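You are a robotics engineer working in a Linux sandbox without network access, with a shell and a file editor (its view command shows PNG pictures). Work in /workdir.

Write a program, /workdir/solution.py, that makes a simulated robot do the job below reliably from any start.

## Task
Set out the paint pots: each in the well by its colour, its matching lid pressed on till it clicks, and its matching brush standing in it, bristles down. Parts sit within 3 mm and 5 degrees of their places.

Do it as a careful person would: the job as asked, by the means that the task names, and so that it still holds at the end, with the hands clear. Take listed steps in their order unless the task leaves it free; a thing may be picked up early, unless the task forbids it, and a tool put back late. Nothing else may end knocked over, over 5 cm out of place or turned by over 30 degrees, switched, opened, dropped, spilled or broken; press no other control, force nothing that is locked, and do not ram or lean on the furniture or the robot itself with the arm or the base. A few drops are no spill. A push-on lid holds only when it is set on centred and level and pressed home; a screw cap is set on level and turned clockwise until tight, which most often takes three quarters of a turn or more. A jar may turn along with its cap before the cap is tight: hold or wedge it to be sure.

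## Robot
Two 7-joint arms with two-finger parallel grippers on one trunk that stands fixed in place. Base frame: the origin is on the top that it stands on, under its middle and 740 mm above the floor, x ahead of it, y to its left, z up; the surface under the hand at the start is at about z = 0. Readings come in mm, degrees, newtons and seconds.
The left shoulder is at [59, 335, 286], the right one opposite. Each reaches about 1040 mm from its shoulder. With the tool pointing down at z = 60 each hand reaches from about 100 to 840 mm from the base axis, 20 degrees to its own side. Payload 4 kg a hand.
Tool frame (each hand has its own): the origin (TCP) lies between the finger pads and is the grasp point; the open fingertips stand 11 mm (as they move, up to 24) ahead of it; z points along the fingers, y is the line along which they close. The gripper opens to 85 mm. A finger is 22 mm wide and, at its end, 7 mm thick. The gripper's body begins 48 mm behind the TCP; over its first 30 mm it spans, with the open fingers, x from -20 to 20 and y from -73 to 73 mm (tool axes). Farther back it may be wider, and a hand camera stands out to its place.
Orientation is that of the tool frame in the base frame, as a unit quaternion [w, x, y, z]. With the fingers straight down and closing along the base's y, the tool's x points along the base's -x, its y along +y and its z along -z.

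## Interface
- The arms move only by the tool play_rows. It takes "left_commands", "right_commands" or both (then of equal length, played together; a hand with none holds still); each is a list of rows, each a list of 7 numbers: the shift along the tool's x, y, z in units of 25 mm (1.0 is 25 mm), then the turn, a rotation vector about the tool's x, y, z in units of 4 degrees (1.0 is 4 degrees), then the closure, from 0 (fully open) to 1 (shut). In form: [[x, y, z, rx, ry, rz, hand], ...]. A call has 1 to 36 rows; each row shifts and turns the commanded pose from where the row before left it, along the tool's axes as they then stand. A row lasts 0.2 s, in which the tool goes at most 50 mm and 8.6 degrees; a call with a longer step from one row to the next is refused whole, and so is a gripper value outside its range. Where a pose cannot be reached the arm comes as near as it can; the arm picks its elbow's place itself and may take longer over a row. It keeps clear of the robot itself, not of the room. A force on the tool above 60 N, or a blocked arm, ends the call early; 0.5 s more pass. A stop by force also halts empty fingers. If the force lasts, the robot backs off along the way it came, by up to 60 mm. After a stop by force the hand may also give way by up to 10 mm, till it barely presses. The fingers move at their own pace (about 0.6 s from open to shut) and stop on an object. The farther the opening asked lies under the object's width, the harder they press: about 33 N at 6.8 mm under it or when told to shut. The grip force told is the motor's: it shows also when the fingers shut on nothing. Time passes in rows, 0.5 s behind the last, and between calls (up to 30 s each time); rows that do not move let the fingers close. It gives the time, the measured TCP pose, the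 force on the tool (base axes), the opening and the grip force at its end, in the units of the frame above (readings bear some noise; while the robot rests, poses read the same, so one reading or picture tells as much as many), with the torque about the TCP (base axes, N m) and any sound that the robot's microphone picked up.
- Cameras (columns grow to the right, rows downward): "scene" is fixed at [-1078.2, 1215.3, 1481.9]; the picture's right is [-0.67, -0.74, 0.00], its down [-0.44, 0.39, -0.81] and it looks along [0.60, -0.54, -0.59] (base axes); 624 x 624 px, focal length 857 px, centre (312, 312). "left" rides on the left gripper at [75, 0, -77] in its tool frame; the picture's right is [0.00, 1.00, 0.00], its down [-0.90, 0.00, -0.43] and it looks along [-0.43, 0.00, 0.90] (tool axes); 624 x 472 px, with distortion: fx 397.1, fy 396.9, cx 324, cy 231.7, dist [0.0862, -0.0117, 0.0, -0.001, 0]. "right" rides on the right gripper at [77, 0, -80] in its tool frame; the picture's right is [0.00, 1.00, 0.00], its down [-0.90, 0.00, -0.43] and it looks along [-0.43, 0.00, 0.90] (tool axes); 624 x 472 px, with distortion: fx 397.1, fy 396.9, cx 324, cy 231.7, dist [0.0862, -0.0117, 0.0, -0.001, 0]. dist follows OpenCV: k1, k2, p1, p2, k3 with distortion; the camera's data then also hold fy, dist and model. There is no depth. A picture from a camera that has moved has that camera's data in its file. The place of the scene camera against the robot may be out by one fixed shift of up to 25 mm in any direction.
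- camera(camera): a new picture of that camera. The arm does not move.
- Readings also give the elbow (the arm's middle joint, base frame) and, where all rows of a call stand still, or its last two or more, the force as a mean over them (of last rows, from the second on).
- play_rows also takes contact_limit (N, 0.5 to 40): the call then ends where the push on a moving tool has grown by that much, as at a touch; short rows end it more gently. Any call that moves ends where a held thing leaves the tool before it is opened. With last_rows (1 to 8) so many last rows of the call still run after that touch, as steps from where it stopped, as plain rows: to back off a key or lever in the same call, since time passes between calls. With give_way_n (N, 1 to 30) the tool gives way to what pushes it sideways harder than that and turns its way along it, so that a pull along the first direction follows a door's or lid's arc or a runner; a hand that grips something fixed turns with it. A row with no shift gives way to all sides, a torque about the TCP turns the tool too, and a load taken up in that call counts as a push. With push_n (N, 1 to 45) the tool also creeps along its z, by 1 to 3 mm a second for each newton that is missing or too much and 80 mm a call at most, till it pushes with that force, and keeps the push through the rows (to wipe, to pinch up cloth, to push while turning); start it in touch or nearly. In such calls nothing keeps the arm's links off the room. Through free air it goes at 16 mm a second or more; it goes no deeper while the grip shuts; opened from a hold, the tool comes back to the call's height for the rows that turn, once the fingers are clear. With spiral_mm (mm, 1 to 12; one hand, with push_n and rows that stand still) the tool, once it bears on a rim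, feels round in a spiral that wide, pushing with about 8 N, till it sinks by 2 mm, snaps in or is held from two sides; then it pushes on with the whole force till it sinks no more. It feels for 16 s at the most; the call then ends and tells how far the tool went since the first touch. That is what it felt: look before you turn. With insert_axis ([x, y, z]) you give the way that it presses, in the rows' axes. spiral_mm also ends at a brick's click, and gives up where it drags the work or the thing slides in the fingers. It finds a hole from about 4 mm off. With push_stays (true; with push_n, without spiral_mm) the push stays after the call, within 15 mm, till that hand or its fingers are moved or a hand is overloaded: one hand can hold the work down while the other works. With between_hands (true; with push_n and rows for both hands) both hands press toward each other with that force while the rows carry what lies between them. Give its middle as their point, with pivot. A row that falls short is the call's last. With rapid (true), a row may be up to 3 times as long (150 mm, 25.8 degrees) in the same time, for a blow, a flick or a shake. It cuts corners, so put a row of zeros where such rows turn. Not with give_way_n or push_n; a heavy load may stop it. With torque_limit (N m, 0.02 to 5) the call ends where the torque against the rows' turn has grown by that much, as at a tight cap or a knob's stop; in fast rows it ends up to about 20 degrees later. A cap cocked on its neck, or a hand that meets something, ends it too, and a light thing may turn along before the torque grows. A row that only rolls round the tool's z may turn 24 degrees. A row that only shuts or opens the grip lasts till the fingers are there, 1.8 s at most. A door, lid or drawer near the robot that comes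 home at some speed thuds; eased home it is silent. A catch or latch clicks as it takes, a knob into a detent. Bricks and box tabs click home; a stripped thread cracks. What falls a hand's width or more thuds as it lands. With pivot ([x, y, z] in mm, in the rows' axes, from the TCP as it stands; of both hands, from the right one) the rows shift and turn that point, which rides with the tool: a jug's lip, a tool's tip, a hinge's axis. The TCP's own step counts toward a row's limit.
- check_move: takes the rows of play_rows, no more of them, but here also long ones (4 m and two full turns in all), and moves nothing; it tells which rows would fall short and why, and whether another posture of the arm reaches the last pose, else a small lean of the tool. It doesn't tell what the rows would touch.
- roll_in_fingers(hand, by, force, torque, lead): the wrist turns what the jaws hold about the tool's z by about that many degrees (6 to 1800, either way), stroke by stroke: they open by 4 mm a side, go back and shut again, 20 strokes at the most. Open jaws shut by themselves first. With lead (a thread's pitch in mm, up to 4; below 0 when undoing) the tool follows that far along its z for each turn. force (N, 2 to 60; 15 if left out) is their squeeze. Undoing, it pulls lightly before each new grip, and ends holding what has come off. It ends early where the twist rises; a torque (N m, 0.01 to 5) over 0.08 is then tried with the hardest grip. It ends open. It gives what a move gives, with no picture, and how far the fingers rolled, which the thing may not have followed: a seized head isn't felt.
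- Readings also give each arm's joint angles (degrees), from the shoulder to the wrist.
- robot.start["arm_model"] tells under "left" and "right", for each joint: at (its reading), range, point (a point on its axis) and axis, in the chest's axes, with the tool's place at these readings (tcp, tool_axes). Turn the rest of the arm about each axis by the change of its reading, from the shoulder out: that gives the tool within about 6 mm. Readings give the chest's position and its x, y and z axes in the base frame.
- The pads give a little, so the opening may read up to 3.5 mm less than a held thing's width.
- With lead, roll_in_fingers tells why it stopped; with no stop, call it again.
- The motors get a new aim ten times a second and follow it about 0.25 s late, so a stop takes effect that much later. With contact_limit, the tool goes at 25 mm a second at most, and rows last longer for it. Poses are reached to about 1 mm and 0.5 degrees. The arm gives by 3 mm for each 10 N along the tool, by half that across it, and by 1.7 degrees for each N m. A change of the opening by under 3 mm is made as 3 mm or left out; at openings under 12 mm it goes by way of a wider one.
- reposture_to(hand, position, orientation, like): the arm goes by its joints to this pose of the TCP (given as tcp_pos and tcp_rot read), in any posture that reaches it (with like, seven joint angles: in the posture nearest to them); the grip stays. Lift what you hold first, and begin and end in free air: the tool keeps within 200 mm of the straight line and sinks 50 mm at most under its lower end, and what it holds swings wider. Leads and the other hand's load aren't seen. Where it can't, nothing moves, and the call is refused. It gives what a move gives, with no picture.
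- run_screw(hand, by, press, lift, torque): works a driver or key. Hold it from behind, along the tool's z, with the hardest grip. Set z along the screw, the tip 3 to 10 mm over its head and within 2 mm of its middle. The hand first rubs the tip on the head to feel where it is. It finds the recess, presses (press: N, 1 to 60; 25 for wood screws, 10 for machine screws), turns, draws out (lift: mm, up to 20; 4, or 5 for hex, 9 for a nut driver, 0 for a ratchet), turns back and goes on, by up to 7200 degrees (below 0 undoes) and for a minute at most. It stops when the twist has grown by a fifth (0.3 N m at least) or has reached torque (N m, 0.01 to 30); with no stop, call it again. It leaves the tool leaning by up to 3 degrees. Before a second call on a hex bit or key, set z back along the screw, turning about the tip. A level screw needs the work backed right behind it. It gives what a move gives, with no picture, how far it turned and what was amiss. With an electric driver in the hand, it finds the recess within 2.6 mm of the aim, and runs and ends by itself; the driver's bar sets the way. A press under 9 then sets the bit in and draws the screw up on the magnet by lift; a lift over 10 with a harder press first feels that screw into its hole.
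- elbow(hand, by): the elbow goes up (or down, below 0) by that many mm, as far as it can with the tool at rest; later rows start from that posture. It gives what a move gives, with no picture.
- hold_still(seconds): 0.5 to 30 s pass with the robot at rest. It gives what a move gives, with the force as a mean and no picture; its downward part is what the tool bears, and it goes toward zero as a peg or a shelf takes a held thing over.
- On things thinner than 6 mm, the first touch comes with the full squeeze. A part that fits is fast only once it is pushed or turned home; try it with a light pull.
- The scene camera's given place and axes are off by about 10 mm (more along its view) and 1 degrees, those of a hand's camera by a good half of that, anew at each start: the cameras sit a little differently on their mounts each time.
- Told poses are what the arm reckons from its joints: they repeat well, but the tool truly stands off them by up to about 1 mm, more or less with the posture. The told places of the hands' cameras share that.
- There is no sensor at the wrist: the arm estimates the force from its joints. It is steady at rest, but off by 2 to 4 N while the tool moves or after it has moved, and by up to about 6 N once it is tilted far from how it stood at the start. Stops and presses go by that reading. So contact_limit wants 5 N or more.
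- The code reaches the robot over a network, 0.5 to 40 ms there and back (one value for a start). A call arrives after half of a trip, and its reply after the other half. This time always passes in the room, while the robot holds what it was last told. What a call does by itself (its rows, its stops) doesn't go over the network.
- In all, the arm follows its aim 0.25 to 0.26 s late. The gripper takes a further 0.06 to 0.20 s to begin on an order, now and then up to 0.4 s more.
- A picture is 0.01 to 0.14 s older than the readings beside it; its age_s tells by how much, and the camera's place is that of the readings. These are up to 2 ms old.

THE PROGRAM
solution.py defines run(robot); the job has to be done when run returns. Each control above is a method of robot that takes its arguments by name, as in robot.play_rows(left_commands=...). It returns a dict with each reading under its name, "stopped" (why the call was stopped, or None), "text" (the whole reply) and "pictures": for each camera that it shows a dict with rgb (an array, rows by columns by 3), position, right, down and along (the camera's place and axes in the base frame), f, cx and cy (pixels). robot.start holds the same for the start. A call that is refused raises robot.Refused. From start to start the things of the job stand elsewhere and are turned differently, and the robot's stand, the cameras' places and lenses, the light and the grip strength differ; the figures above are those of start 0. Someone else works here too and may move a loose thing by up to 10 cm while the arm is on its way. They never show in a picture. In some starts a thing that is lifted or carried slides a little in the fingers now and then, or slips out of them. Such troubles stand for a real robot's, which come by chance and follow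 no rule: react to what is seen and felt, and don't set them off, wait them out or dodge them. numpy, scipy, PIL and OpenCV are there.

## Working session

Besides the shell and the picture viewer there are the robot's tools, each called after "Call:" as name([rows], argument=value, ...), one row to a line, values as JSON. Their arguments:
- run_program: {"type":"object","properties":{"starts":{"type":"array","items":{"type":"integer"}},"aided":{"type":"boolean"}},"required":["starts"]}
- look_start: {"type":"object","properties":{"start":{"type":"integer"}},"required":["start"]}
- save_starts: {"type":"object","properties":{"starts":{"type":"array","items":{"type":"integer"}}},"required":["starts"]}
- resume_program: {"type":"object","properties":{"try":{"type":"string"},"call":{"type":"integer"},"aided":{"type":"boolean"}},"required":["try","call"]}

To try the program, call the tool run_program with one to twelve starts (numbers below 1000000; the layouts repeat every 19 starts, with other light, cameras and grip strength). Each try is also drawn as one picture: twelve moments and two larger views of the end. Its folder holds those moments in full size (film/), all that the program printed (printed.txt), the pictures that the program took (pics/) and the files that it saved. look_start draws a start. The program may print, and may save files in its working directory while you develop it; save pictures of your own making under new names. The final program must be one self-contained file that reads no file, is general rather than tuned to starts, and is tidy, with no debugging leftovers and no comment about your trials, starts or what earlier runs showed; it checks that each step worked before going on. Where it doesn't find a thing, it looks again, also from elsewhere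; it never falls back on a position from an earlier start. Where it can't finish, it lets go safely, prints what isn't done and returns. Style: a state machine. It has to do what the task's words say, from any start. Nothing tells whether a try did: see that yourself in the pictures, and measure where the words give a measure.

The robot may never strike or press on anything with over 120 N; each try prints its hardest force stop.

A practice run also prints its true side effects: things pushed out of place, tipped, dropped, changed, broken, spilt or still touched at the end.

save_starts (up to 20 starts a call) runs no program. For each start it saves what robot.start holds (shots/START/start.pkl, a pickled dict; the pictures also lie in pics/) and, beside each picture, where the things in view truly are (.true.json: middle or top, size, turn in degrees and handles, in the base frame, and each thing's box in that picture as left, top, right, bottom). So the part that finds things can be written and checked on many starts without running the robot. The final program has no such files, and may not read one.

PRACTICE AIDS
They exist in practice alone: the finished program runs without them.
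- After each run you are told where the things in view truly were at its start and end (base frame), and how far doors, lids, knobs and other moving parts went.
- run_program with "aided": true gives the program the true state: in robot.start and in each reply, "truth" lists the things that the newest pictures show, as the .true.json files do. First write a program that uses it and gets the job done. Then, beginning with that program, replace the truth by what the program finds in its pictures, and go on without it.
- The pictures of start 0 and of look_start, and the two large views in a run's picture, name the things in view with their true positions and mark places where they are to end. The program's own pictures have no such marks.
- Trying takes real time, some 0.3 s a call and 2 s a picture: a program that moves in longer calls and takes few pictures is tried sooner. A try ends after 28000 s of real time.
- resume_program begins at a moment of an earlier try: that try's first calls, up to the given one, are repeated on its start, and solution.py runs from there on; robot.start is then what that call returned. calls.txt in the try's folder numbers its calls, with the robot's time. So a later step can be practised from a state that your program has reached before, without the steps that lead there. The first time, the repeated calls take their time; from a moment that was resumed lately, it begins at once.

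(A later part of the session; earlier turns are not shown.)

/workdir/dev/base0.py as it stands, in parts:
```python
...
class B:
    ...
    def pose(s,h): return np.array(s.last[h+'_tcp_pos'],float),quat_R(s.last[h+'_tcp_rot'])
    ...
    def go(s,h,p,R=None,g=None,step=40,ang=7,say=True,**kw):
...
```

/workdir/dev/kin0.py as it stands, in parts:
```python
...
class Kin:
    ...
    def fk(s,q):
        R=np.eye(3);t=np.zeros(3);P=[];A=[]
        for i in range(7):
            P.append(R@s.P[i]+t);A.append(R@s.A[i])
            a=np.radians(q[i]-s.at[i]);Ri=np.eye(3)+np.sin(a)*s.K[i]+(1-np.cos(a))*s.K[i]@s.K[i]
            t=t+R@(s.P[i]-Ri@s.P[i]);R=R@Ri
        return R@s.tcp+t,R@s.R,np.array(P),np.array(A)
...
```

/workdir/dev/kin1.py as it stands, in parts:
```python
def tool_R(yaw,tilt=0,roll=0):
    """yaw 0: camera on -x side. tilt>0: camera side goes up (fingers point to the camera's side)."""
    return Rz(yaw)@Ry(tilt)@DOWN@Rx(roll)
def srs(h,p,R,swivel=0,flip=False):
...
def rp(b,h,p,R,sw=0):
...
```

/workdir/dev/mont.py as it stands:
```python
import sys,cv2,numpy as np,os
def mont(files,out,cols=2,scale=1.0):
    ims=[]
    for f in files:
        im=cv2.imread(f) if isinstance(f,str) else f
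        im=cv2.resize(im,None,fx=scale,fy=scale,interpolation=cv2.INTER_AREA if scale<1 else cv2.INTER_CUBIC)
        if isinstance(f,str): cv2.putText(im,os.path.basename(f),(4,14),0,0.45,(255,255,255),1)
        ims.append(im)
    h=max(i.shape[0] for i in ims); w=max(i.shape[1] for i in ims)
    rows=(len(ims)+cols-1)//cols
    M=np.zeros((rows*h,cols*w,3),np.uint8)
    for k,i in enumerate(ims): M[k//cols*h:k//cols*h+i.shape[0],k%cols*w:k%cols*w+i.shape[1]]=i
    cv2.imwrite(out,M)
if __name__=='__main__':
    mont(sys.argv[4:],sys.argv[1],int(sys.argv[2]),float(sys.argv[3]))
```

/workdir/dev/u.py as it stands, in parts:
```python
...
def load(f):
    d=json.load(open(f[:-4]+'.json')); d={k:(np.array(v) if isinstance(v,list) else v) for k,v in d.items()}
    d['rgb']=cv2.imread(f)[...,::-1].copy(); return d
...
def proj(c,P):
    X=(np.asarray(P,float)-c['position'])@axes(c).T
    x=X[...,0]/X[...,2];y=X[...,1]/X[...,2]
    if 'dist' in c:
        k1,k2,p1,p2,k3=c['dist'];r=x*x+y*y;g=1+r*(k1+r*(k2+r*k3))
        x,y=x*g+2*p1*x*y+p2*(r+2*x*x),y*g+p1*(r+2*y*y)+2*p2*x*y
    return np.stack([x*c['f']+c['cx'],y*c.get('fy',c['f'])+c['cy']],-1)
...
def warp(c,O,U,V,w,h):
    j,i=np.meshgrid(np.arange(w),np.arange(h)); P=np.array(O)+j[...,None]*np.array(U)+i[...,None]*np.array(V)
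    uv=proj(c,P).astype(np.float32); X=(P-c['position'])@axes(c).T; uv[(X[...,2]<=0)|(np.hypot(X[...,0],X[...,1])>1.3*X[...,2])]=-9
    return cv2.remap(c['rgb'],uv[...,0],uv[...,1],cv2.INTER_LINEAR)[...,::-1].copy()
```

View /workdir/v/a.png

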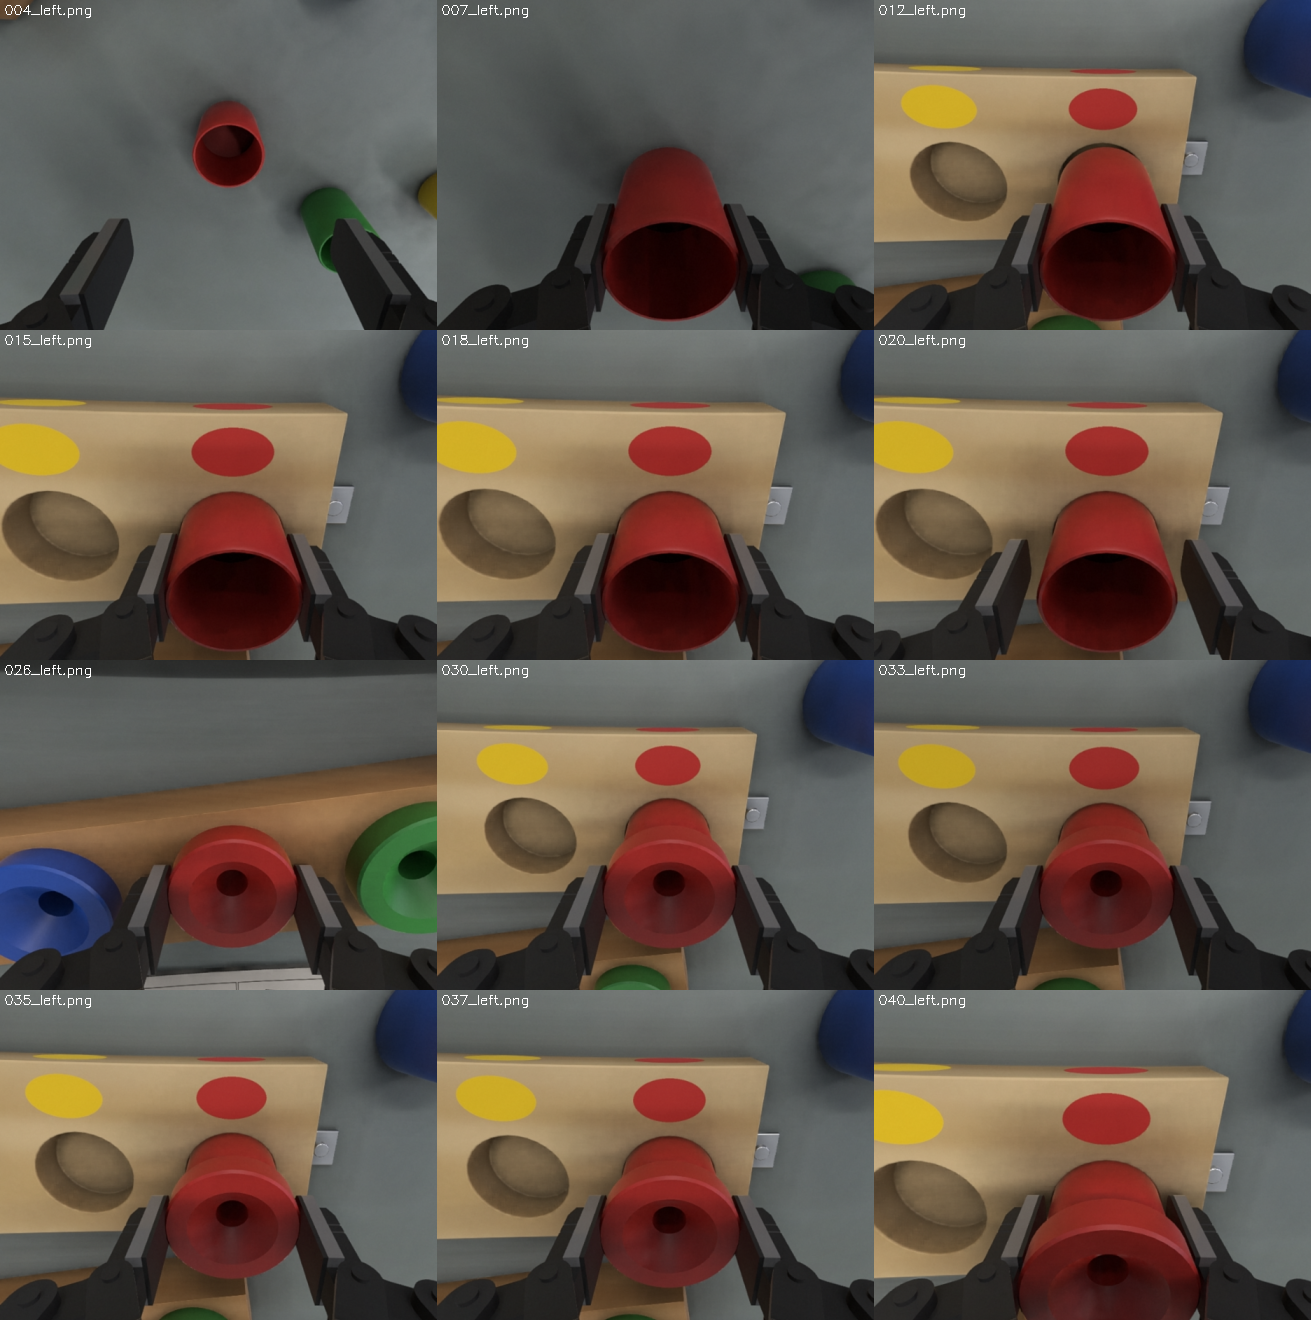

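```bash
cd /workdir
python3 - <<'EOF'
exec(open('/workdir/dev/u.py').read())
exec(open('/workdir/dev/base0.py').read());exec(open('/workdir/dev/kin1.py').read())
P='runs/004_start16/pics/'
ims=[]
for n,yaw,ax in (('081_left',20,0),('088_left',-70,1),('090_left',-70,1)):
    c=load(P+n+'.png'); R=tool_R(yaw); O=np.array([450,-200,300.])
    k=0.5; im=warp(c,O-110*R[:,ax]+40*R[:,2],k*R[:,ax],-k*R[:,2],440,800)
    im=np.clip(255*(im/255.)**0.55,0,255).astype(np.uint8)
    for v in range(-100,101,20): cv2.line(im,(int((v+110)/k),0),(int((v+110)/k),800),(0,0,255) if v==0 else (0,200,200),1) if v%40==0 else None
    for v in range(-40,360,40): cv2.line(im,(0,int((v+40)/k)),(440,int((v+40)/k)),(0,0,255) if v==0 else (0,200,200),1)
    ims.append(im)
mont(ims,'v/a.png',3)
EOF
```

```text
(no output)
```

View /workdir/v/a.png

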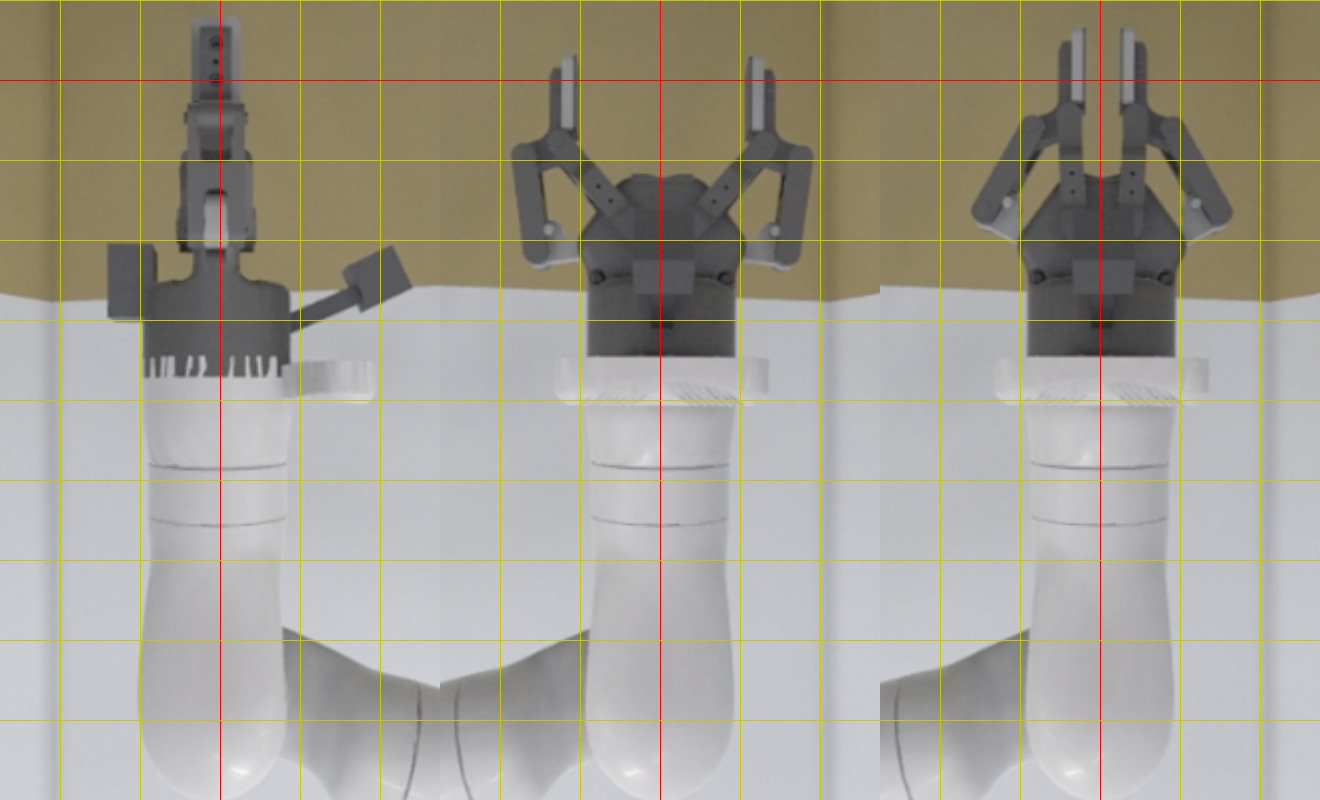

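```bash
cd /workdir
python3 - <<'EOF'
exec(open('/workdir/dev/u.py').read())
exec(open('/workdir/dev/base0.py').read());exec(open('/workdir/dev/kin1.py').read())
def grid(im,k,step,ox,oy):
    im=np.clip(255*(im/255.)**0.6,0,255).astype(np.uint8); o=im.copy()
    for v in np.arange(-400,400,step):
        cv2.line(o,(int((v+ox)/k),0),(int((v+ox)/k),2000),(0,0,255) if v==0 else (255,255,255),1)
        cv2.line(o,(0,int((v+oy)/k)),(2000,int((v+oy)/k)),(0,0,255) if v==0 else (255,255,255),1)
    return cv2.addWeighted(im,.65,o,.35,0)
P='runs/002_start1/pics/'
c=load(P+'013_left.png'); a=np.array([np.cos(np.radians(98)),np.sin(np.radians(98)),0]);n=np.array([a[1],-a[0],0]);k=.16
A=grid(warp(c,np.array([305,103,28.5])-40*a-40*n,a*k,n*k,500,500),k,10,40,40)
c=load('runs/005_start16/pics/037_left.png')
B=grid(warp(c,np.array([309.5-40,140-40,73.5]),[0,k,0],[k,0,0],500,500),k,10,40,40)
c=load(P+'025_right.png');d=np.array([np.cos(np.radians(-8)),np.sin(np.radians(-8)),0]);n=np.array([-d[1],d[0],0]);k=.3
C=grid(warp(c,np.array([306,-396,24])-100*d-120*n,d*k,n*k,660,800),k,20,100,120)
c=load(P+'027_right.png')
D=grid(warp(c,np.array([306,-396,24])-100*d-120*n,d*k,n*k,660,800),k,20,100,120)
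M=np.zeros((1300,1320,3),np.uint8);M[:500,:500]=A;M[:500,660:1160]=B;M[500:,:660]=C;M[500:,660:]=D
cv2.imwrite('v/a.png',M)
EOF
```

```text
(no output)
```

View /workdir/v/a.png

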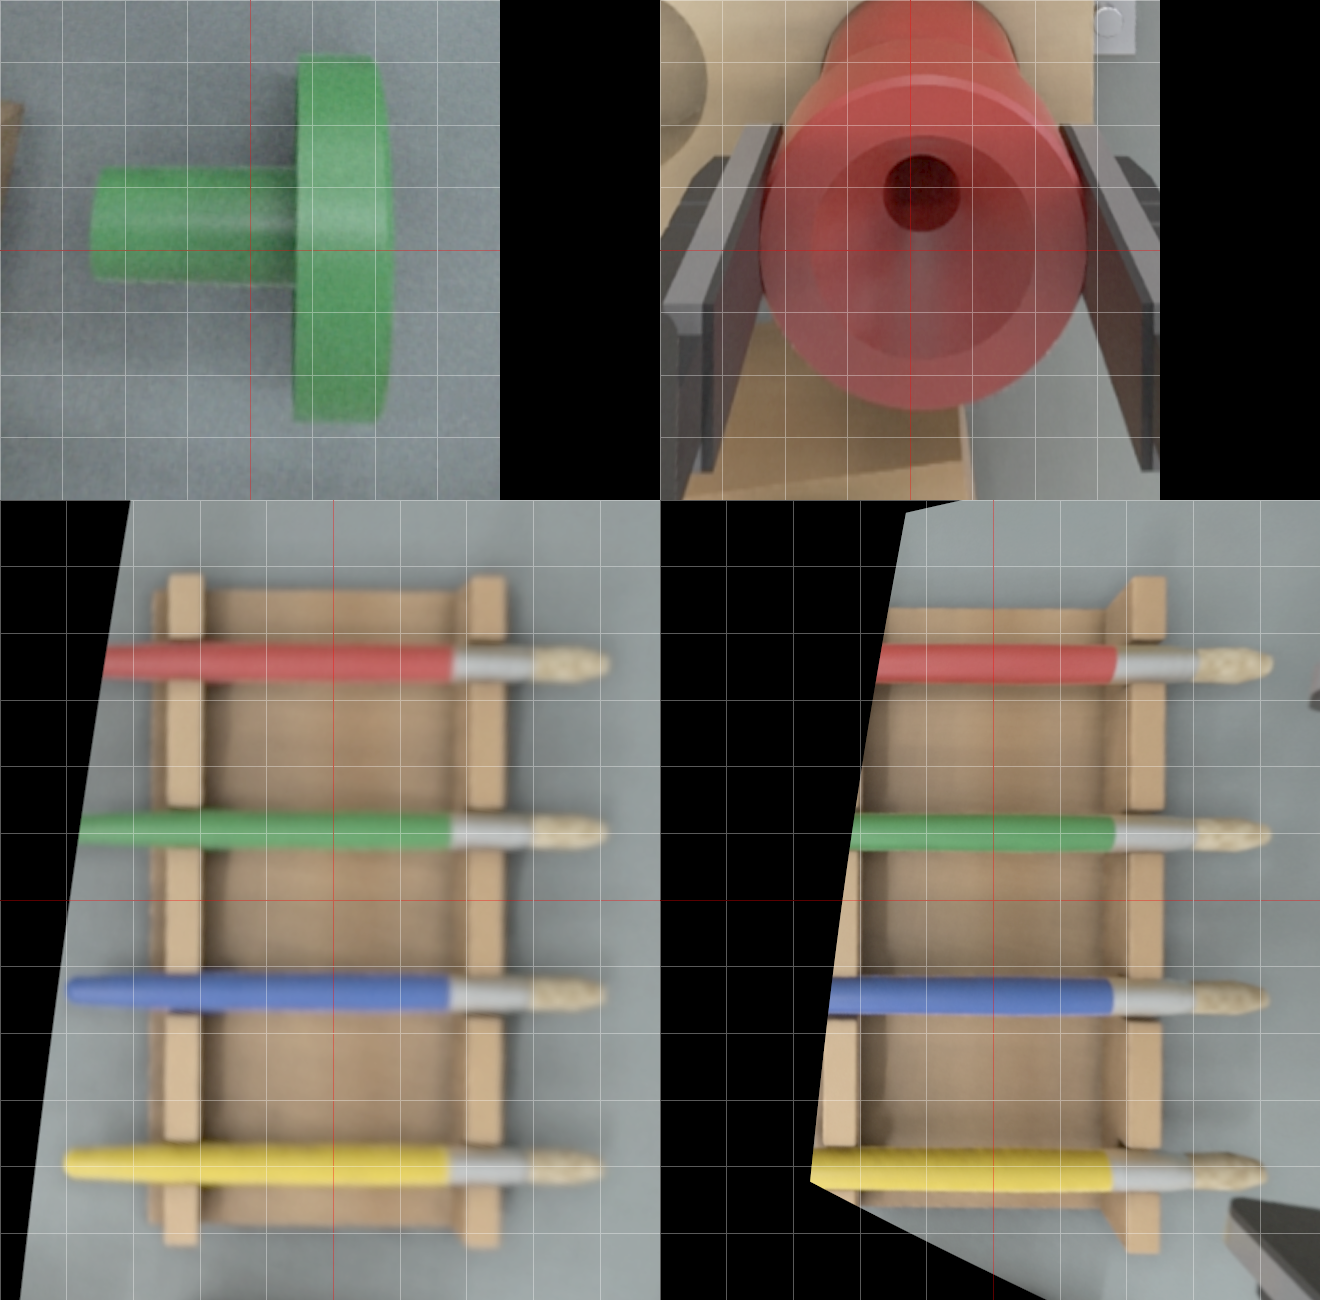

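```bash
cd /workdir
cat > dev/p4.py <<'EOF'
def run(robot):
    b=B(robot); h='left'; rng=np.random.default_rng(1); log=[]
    rp(b,'right',[250,-480,350],tool_R(90))
    for k in range(10):
        p=np.array([330,150,300.]); yaw=rng.uniform(60,220); 
        rp(b,h,p,tool_R(yaw),rng.uniform(-25,25))
        for j in range(5):
            for _ in range(200):
                p=np.array([rng.uniform(230,420),rng.uniform(-100,450),rng.uniform(230,380)]); y2=yaw+rng.uniform(-70,70); R=tool_R(y2,rng.uniform(-60,60),rng.uniform(-10,10))
                q=srs(h,p,R)
                if q is not None and q[3]<140 and abs(q[5])<112 and abs(q[6])<165: break
            yaw=y2
            q0=b.last[h+'_joint angles']; p0,R0=b.pose(h); t0=b.last['clock']
            r=b.go(h,p,R,say=False,step=rng.choice([20,45]),ang=8)
            log.append((q0,p0,R0,p,R,b.last[h+'_joint angles'],b.pose(h),b.last['clock']-t0,[l for l in r['text'].split('\n') if 'reach' in l or 'stop' in l]))
            if j==4:
                q0=b.last[h+'_joint angles']; b.last=robot.play_rows(left_commands=[[0]*7]*10); print('still',q0,b.last[h+'_joint angles'])
    pickle.dump(log,open('log.pkl','wb'))
EOF
cat dev/base0.py dev/kin1.py dev/p4.py > solution.py
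```

```text
(no output)
```

Call:
run_program(starts=[11], aided=true)

```text
start 11: the program ran to its end; ended at 247 s after 71 calls; force stops 0; side effects: none; picture: runs/006_start11/film.png
truly, at the start (base frame, mm): red paint pot middle [389.0, 86.0, 30.0], turned -88.0 degrees; red chubby brush middle [253.0, -572.0, 24.0], turned -72.0 degrees; yellow paint pot middle [511.0, 90.0, 30.0], turned 50.0 degrees; yellow chubby brush middle [206.0, -430.0, 24.0], turned -72.0 degrees; green paint pot middle [167.0, 157.0, 30.0], turned -115.0 degrees; green chubby brush middle [237.0, -525.0, 24.0], turned -72.0 degrees; blue paint pot middle [135.0, -45.0, 30.0], turned 104.0 degrees; blue chubby brush middle [222.0, -479.0, 24.0], turned -72.0 degrees; red funnel lid middle [396.0, -167.0, 29.0], turned -88.0 degrees; yellow funnel lid middle [505.0, -339.0, 23.0], turned 0.0 degrees; green funnel lid middle [494.0, -59.0, 23.0], turned 175.0 degrees; blue funnel lid middle [398.0, -247.0, 29.0], turned -88.0 degrees; brush rest middle [229.0, -502.0, 13.0], turned -72.0 degrees; leaflet middle [660.0, -249.0, 133.0], turned -87.0 degrees; lid block middle [397.0, -207.0, 19.0], turned -88.0 degrees
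truly, at the end (base frame, mm): red paint pot middle [389.0, 86.0, 30.0], turned -88.0 degrees; red chubby brush middle [253.0, -572.0, 24.0], turned -72.0 degrees; yellow paint pot middle [511.0, 90.0, 30.0], turned 50.0 degrees; yellow chubby brush middle [206.0, -430.0, 24.0], turned -72.0 degrees; green paint pot middle [167.0, 157.0, 30.0], turned -115.0 degrees; green chubby brush middle [237.0, -525.0, 24.0], turned -72.0 degrees; blue paint pot middle [135.0, -45.0, 30.0], turned 104.0 degrees; blue chubby brush middle [222.0, -479.0, 24.0], turned -72.0 degrees; red funnel lid middle [396.0, -167.0, 29.0], turned -88.0 degrees; yellow funnel lid middle [505.0, -339.0, 23.0], turned 0.0 degrees; green funnel lid middle [494.0, -59.0, 23.0], turned 175.0 degrees; blue funnel lid middle [398.0, -247.0, 29.0], turned -88.0 degrees; brush rest middle [229.0, -502.0, 13.0], turned -72.0 degrees; lid block middle [397.0, -207.0, 19.0], turned -88.0 degrees
3.8, 20.4] t 12.1
still [130.1, -11.9, 137.1, 111.7, 12.9, 69.4, 79.6] [130.1, -12.0, 137.1, 111.7, 12.9, 69.5, 79.5]
left rp [330. 150. 300.] err [0.1 0.2 0. ] [ 0.03 -0.23 -0.1 ] None like [ 75.   5.  45. 104.  -3.  72. -46.] q [78.1, 3.1, 47.6, 105.7, -2.3, 72.1, -46.1] t 42.3
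still [175.3, -51.3, 89.2, 74.2, 40.5, 117.4, -49.1] [175.3, -51.2, 89.3, 74.2, 40.5, 117.4, -49.0]
left rp [330. 150. 300.] err [-0.4  0.4  0. ] [ 0.1   0.06 -0.  ] None like [ 91.   7.  63. 104.  -6.  73.  90.] q [87.0, 3.6, 57.6, 105.8, -3.1, 72.4, 87.5] t 62.1
still [56.2, -41.8, 40.8, 140.2, 38.7, 39.4, 148.1] [56.2, -41.9, 40.8, 140.2, 38.7, 39.4, 148.1]
left rp [330. 150. 300.] err [ 0.6 -0.6 -0.4] [ 0.07  0.09 -0.06] None like [-35.  15. -85. 104.  15.  75.  26.] q [-30.9, 19.4, -83.1, 102.8, 20.0, 75.8, 22.0] t 86.6
still [7.4, 44.7, -58.0, 85.8, 33.8, 106.5, 1.7] [7.3, 44.7, -58.1, 85.8, 33.8, 106.5, 1.8]
left rp [330. 150. 300.] err [0.6 0.7 0.1] [0.   0.   0.02] None like [ 99.  10.  76. 104. -10.  73.  19.] q [99.0, 5.0, 71.9, 106.0, -5.0, 72.5, 13.4] t 112.5
still [37.9, -23.8, 6.1, 125.0, -33.1, 52.0, 61.5] [37.9, -24.0, 6.1, 125.1, -33.2, 51.8, 61.6]
left rp [330. 150. 300.] err [0.2 0.5 0.1] [ 0.21 -0.15 -0.08] None like [-18.   6. -56. 104.   5.  72. -21.] q [-12.6, 7.1, -51.2, 103.2, 6.0, 72.4, -20.9] t 140.1
still [37.4, 20.6, -24.9, 81.6, 28.3, 109.8, -141.2] [37.6, 20.8, -24.9, 81.4, 28.3, 109.9, -141.3]
left rp [330. 150. 300.] err [ 0.4  0.  -0.4] [ 0.03 -0.23  0.2 ] None like [103.  15.  85. 104. -16.  75. -29.] q [108.6, 10.7, 88.1, 106.1, -11.1, 73.7, -32.8] t 164.6
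still [102.7, 49.1, 58.9, 60.0, 9.4, 95.8, -92.7] [102.7, 49.1, 58.9, 60.0, 9.4, 95.8, -92.7]
left rp [330. 150. 300.] err [ 0.4  0.2 -0.1] [ 0.16 -0.17  0.07] None like [-36.  17. -87. 104.  17.  75.  38.] q [-31.4, 19.6, -83.9, 102.9, 20.4, 75.8, 36.3] t 189.7
still [-109.9, -21.6, -115.1, 96.3, -58.9, 83.4, -77.7] [-109.8, -21.4, -115.1, 96.5, -58.9, 83.2, -77.5]
left rp [330. 150. 300.] err [ 0.1 -0.3 -0.1] [-0.16 -0.   -0.18] None like [-30.   9. -73. 104.   9.  73.  43.] q [-26.0, 11.8, -69.7, 102.9, 11.5, 73.2, 42.0] t 212.4
still [-60.1, -3.3, -63.1, 117.3, -7.8, 67.4, 110.5] [-59.9, -3.1, -63.2, 117.2, -7.6, 67.5, 110.1]
left rp [330. 150. 300.] err [-0.3 -0.3  0.1] [ 0.25 -0.04 -0.23] None like [ 93.   7.  66. 104.  -7.  73. -59.] q [88.5, 3.9, 59.1, 105.7, -3.2, 72.5, -62.8] t 233.6
still [106.3, -25.3, 40.2, 134.7, 31.9, 31.3, -18.4] [106.3, -25.5, 40.4, 134.7, 32.0, 31.3, -18.3]
```

```bash
cd /workdir; cat > dev/t2.py <<'EOF'
exec(open('dev/base0.py').read()); exec(open('dev/kin0.py').read())
np.set_printoptions(precision=0,suppress=True,linewidth=170)
st=pickle.load(open('shots/11/start.pkl','rb')); k=Kin(st,'left')
log=pickle.load(open('runs/006_start11/log.pkl','rb'))
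def swivel(q):
    t,R,P,A=k.fk(q);S,E,W=P[1],P[3],P[5];u=(W-S)/np.linalg.norm(W-S);up=np.array([0,0,1.])-u*u[2];up/=np.linalg.norm(up)
    return np.degrees(np.arctan2((E-S)@np.cross(u,up),(E-S)@up))
def emu(q0,p0,R0,p1,R1,W=np.ones(7)):
    q=np.array(q0,float);rv=Rot.from_matrix(R0.T@R1).as_rotvec();mx=np.abs(q)
    for i in range(1,31):
        p=p0+(p1-p0)*i/30;R=R0@Rot.from_rotvec(rv*i/30).as_matrix()
        for _ in range(2):
            t,Rt,P,A=k.fk(q);e=np.r_[(p-t)/300,Rot.from_matrix(R@Rt.T).as_rotvec()]
            J=np.vstack([np.cross(A,t-P).T/300,A.T]);q=q+np.degrees(W*(J.T@np.linalg.solve((J*W)@J.T+1e-5*np.eye(6),e)))
        mx=np.maximum(mx,np.abs(q))
    return q,mx
if __name__=='__main__':
  for q0,p0,R0,p1,R1,q1,_,dt,txt in log:
    q,mx=emu(q0,p0,R0,p1,R1)
    print('sw %4.0f -> %4.0f emu %4.0f'%(swivel(q0),swivel(q1),swivel(q)),np.array(q1),mx,'SHORT' if txt else '')
EOF
python3 dev/t2.py
```

```text
sw   16 ->    2 emu    3 [ 97.  -1. 175. 127. -30.  82. 140.] [142.  20. 209. 130.  30.  82. 141.] 
sw    2 ->   15 emu    8 [ 87.  14. 150. 126. -26.  96. 144.] [107.  11. 175. 127.  30.  92. 140.] 
sw   15 ->   57 emu  112 [108.  48.  80.  79. -18.  90.  82.] [105.  76. 150. 127.  51. 113. 144.] 
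sw   57 ->    4 emu    3 [111.   1. 142.  95.  -3.  92. 114.] [127.  48. 148. 107.  18.  92. 114.] 
sw    4 ->   -9 emu  -10 [130. -12. 137. 112.  13.  69.  80.] [128.  12. 142. 112.  14.  92. 114.] 
sw    4 ->  -70 emu  -72 [ 60. -46.  17. 136.  38.  70. -70.] [ 80.  46.  48. 136.  39.  72.  74.] 
sw  -70 ->  -82 emu  -83 [ 92. -50.  42. 124.  46.  64. -35.] [ 92.  51.  41. 136.  46.  70.  70.] 
sw  -82 ->  -41 emu  -64 [139. -36. 112.  75.  25. 118.   3.] [136.  50.  90. 124.  46. 125.  35.] 
sw  -41 ->  -37 emu  -37 [157. -30. 104.  92.  35. 115.   6.] [157.  36. 112.  91.  35. 118.   6.] 
sw  -37 ->  -68 emu  -37 [175. -51.  89.  74.  40. 117. -49.] [194.  40. 126.  92.  35. 115.  57.] SHORT
sw    5 ->    7 emu    7 [ 83.   5.  66. 102.  27.  79.  72.] [ 87.   5.  65. 106.  27.  80.  88.] 
sw    7 ->   26 emu   27 [77. 35. 40. 56. -6. 97. 97.] [ 86.  35.  66. 102.  27.  97.  98.] 
sw   26 ->    3 emu    3 [ 86.   4.  31. 113.  18.  39. 142.] [ 89.  35.  40. 113.  18.  97. 143.] 
sw    3 ->   -1 emu   -1 [ 73.  -1.  38. 103.  -2.  68. 155.] [ 86.   4.  40. 113.  18.  68. 154.] 
sw   -1 ->  -62 emu  -59 [ 56. -42.  41. 140.  39.  39. 148.] [ 73.  41.  41. 140.  35.  68. 155.] 
sw  -26 ->  -57 emu  -56 [ -64.   37. -133.  116.   38.  101.   57.] [ 64.  36. 132. 116.  38. 100.  58.] 
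sw  -57 ->  -58 emu  -59 [ -57.   40. -107.  109.   22.   63.   30.] [ 64.  40. 133. 116.  38. 101.  57.] 
sw  -58 ->  -43 emu  -44 [ 38.  45. -59.  73.  42. 104.  19.] [ 57.  46. 107. 109.  43. 105.  30.] 
sw  -43 ->  -94 emu  -90 [ -95.   62. -122.  101.   31.   89.   47.] [ 97.  59. 122. 113.  42. 104.  50.] 
sw  -94 ->  -40 emu  -43 [  7.  45. -58.  86.  34. 106.   2.] [ 95.  62. 122. 107.  35. 107.  47.] 
sw    8 -> -110 emu -112 [ 89. -82.  56. 119.  22.  79.  48.] [103.  83.  72. 125.  23.  79.  47.] 
sw -110 ->   37 emu  -52 [ 81.  37.  56.  61. -17.  98.  99.] [203.  82. 108. 120.  49. 111.  52.] 
sw   37 ->   19 emu   19 [ 60.  15.  61.  88. -35.  94. 115.] [ 81.  37.  60.  88.  34.  98. 114.] 
sw   19 ->  -27 emu  -28 [ 41. -21.  80. 126. -13.  58.  92.] [ 64.  21.  79. 127.  35.  94. 115.] 
sw  -27 ->   -5 emu   -4 [ 38. -24.   6. 125. -33.  52.  62.] [ 41.  29.  80. 132.  34.  60.  92.] 
sw   -7 ->  -36 emu  -35 [ 24.  39. -51.  66.  22.  86. -32.] [ 24.  39.  53. 103.  21.  86.  33.] 
sw  -36 ->   16 emu   15 [ -6. -14. -41. 120.   4.  64. -40.] [ 24.  39.  51. 120.  22.  86.  46.] 
sw   16 ->   -8 emu   -9 [-26.  21. -20. 109. -29.  76. -48.] [ 27.  21.  41. 120.  29.  76.  48.] 
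sw   -8 ->  -16 emu  -15 [-29.  31. -28. 103.  -8. 100. -20.] [ 28.  31.  28. 109.  29. 100.  48.] 
sw  -16 ->  -11 emu  -16 [  37.   21.  -25.   82.   28.  110. -141.] [ 31.  31.  38. 103.  30. 112. 145.] 
sw   16 ->   13 emu   14 [124.  10.  70. 108. -14.  57.  -7.] [128.  11.  89. 109.  14.  74.  33.] 
sw   13 ->   18 emu   18 [121.  13.  76.  97. -17.  65. -20.] [124.  12.  76. 108.  16.  65.  21.] 
sw   18 ->   38 emu   38 [ 49.  48.  53.  90.  -6. 110.  44.] [121.  48.  76.  97.  25. 110.  44.] 
sw   38 ->   28 emu   43 [ 88.  24.  59.  78. -37. 102. -32.] [ 94.  48.  78.  90.  45. 117.  44.] 
sw   28 ->   45 emu   67 [103.  49.  59.  60.   9.  96. -93.] [110.  57.  81.  78.  37. 102.  81.] 
sw  -27 ->  -31 emu  -30 [ -98.   22. -114.  111.   28.   96.   10.] [ 99.  21. 115. 111.  28.  95.  36.] 
sw  -31 ->   12 emu   11 [ -85.  -12. -139.  103.   -5.   62.  -30.] [ 98.  22. 141. 114.  28.  96.  30.] 
sw   12 ->   24 emu   25 [-134.  -39. -142.   98.  -32.  108.    4.] [133.  39. 142. 103.  32. 108.  30.] 
sw   24 ->   14 emu   12 [-102.  -11. -121.  105.  -35.   84.  -49.] [134.  39. 142. 105.  38. 108.  51.] 
sw   14 ->   27 emu   26 [-110.  -22. -115.   96.  -59.   83.  -78.] [111.  21. 121. 105.  58.  86.  78.] 
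sw  -15 ->  -25 emu  -26 [ 13.  26. -54.  96.  34. 102.  10.] [ 26.  26.  70. 103.  34. 102.  42.] 
sw  -25 ->  -39 emu  -39 [-25.  31. -78.  97.  32.  81.  70.] [ 25.  31.  77.  99.  34. 102.  71.] 
sw  -39 ->  -26 emu  -29 [ 33.  44. -37.  91.  40. 109.   4.] [ 30.  45.  78.  99.  42. 110.  70.] 
sw  -26 ->  -16 emu  -15 [-27.  16. -55. 106.  22.  67.  54.] [ 33.  44.  52. 106.  40. 109.  55.] 
sw  -16 ->    5 emu    5 [-60.  -3. -63. 117.  -8.  67. 110.] [ 55.  16.  62. 117.  22.  67. 110.] 
sw    5 ->   27 emu   27 [ 57.  26.  53.  73. -27. 114. -29.] [ 88.  26.  60. 106.  27. 114.  63.] 
sw   27 ->  -26 emu  -25 [ 69. -22.  43. 127.  16.  64. -30.] [ 73.  26.  54. 127.  27. 114.  30.] 
sw  -26 ->  -65 emu  -66 [104. -42.  68.  99.  27.  80.  30.] [104.  43.  67. 127.  27.  80.  30.] 
sw  -65 ->  -32 emu  -32 [152. -27. 104. 108.  30.  96.   6.] [151.  42. 104. 108.  30.  97.  30.] 
sw  -32 ->  -30 emu  -29 [106. -25.  40. 135.  32.  31. -18.] [152.  27. 104. 135.  31.  96.  17.] 
```

```bash
cd /workdir
python3 - <<'EOF'
exec(open('/workdir/dev/u.py').read())
from scipy.optimize import least_squares
obs={0:[(381,366),(452,160)],18:[(420,346),(567,56)],1:[(446,410),None],2:[(235,430),None],16:[(289,493),None],3:[(170,512),None],13:[(428,418),None],8:[(207,383),None]}
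lines={1:(623,190),2:(0,594),3:(0,395),13:(623,215),8:(0,355),16:(222,590)}
C={s:pickle.load(open(f'shots/{s}/start.pkl','rb'))['pictures']['scene'] for s in obs}
def res(v):
    r=[]
    for s,(a,b) in obs.items():
        r+=list(proj(C[s],v[:3])-a)
        if b: r+=list(proj(C[s],v[3:])-b)
        else:
            p,q=proj(C[s],v[:3]),proj(C[s],v[:3]+.4*(v[3:]-v[:3]));t=(q-p)/np.linalg.norm(q-p);d=lines[s]-p;r.append((d[0]*t[1]-d[1]*t[0])*.3)
    return r
o=least_squares(res,[0,0,100,0,-200,700],loss='soft_l1');print(o.x,o.fun.round())
ims=[]
for s in (0,18,12,25):
    c=pickle.load(open(f'shots/{s}/start.pkl','rb'))['pictures']['scene'];im=c['rgb'][...,::-1].copy()
    th={t['name']:t for t in json.load(open(f'shots/{s}/pics/000_scene.true.json'))['things']};L=th['leaflet']
    a=np.radians(L['yaw']+90);R=np.array([[np.cos(a),-np.sin(a),0],[np.sin(a),np.cos(a),0],[0,0,1]]);O=np.array([*L['centre'][:2],0])
    def poly(P,col): cv2.polylines(im,[np.round(proj(c,P)*8).astype(np.int32)],False,col,1,cv2.LINE_AA,3)
    poly(np.array([[-96,-210,0],[-96,210,0],[36,210,265],[36,-210,265],[-96,-210,0]])@R.T+O,(0,0,255)); poly(np.array([[-96,210,0],[96,210,0],[36,210,265]])@R.T+O,(0,255,0))
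    poly(np.array([o.x[:3],o.x[3:]]),(0,255,255));
    t=np.linspace(0,6.3,30);poly(np.c_[45*np.cos(t),45*np.sin(t),0*t],(0,255,255));poly(np.array([[55,-25,100],[55,25,100],[-100,25,100],[-100,-25,100],[55,-25,100]]),(255,255,0))
    poly(np.c_[60+47*np.cos(t),330+47*np.sin(t),0*t],(0,255,255))
    ims.append(im)
mont(ims,'v/a.png',2)
EOF
```

```text
[   5.59   -9.84  100.2  -187.26    2.8   748.67] [  4.  11.  19.   8. -22.  -1.  -5.  -2.   0.  11.  11.   0.  -7.   1.   4.   1.  -5.  12.  -4.   0.   4.  -0.   7.  -7. -11.   1.]
```

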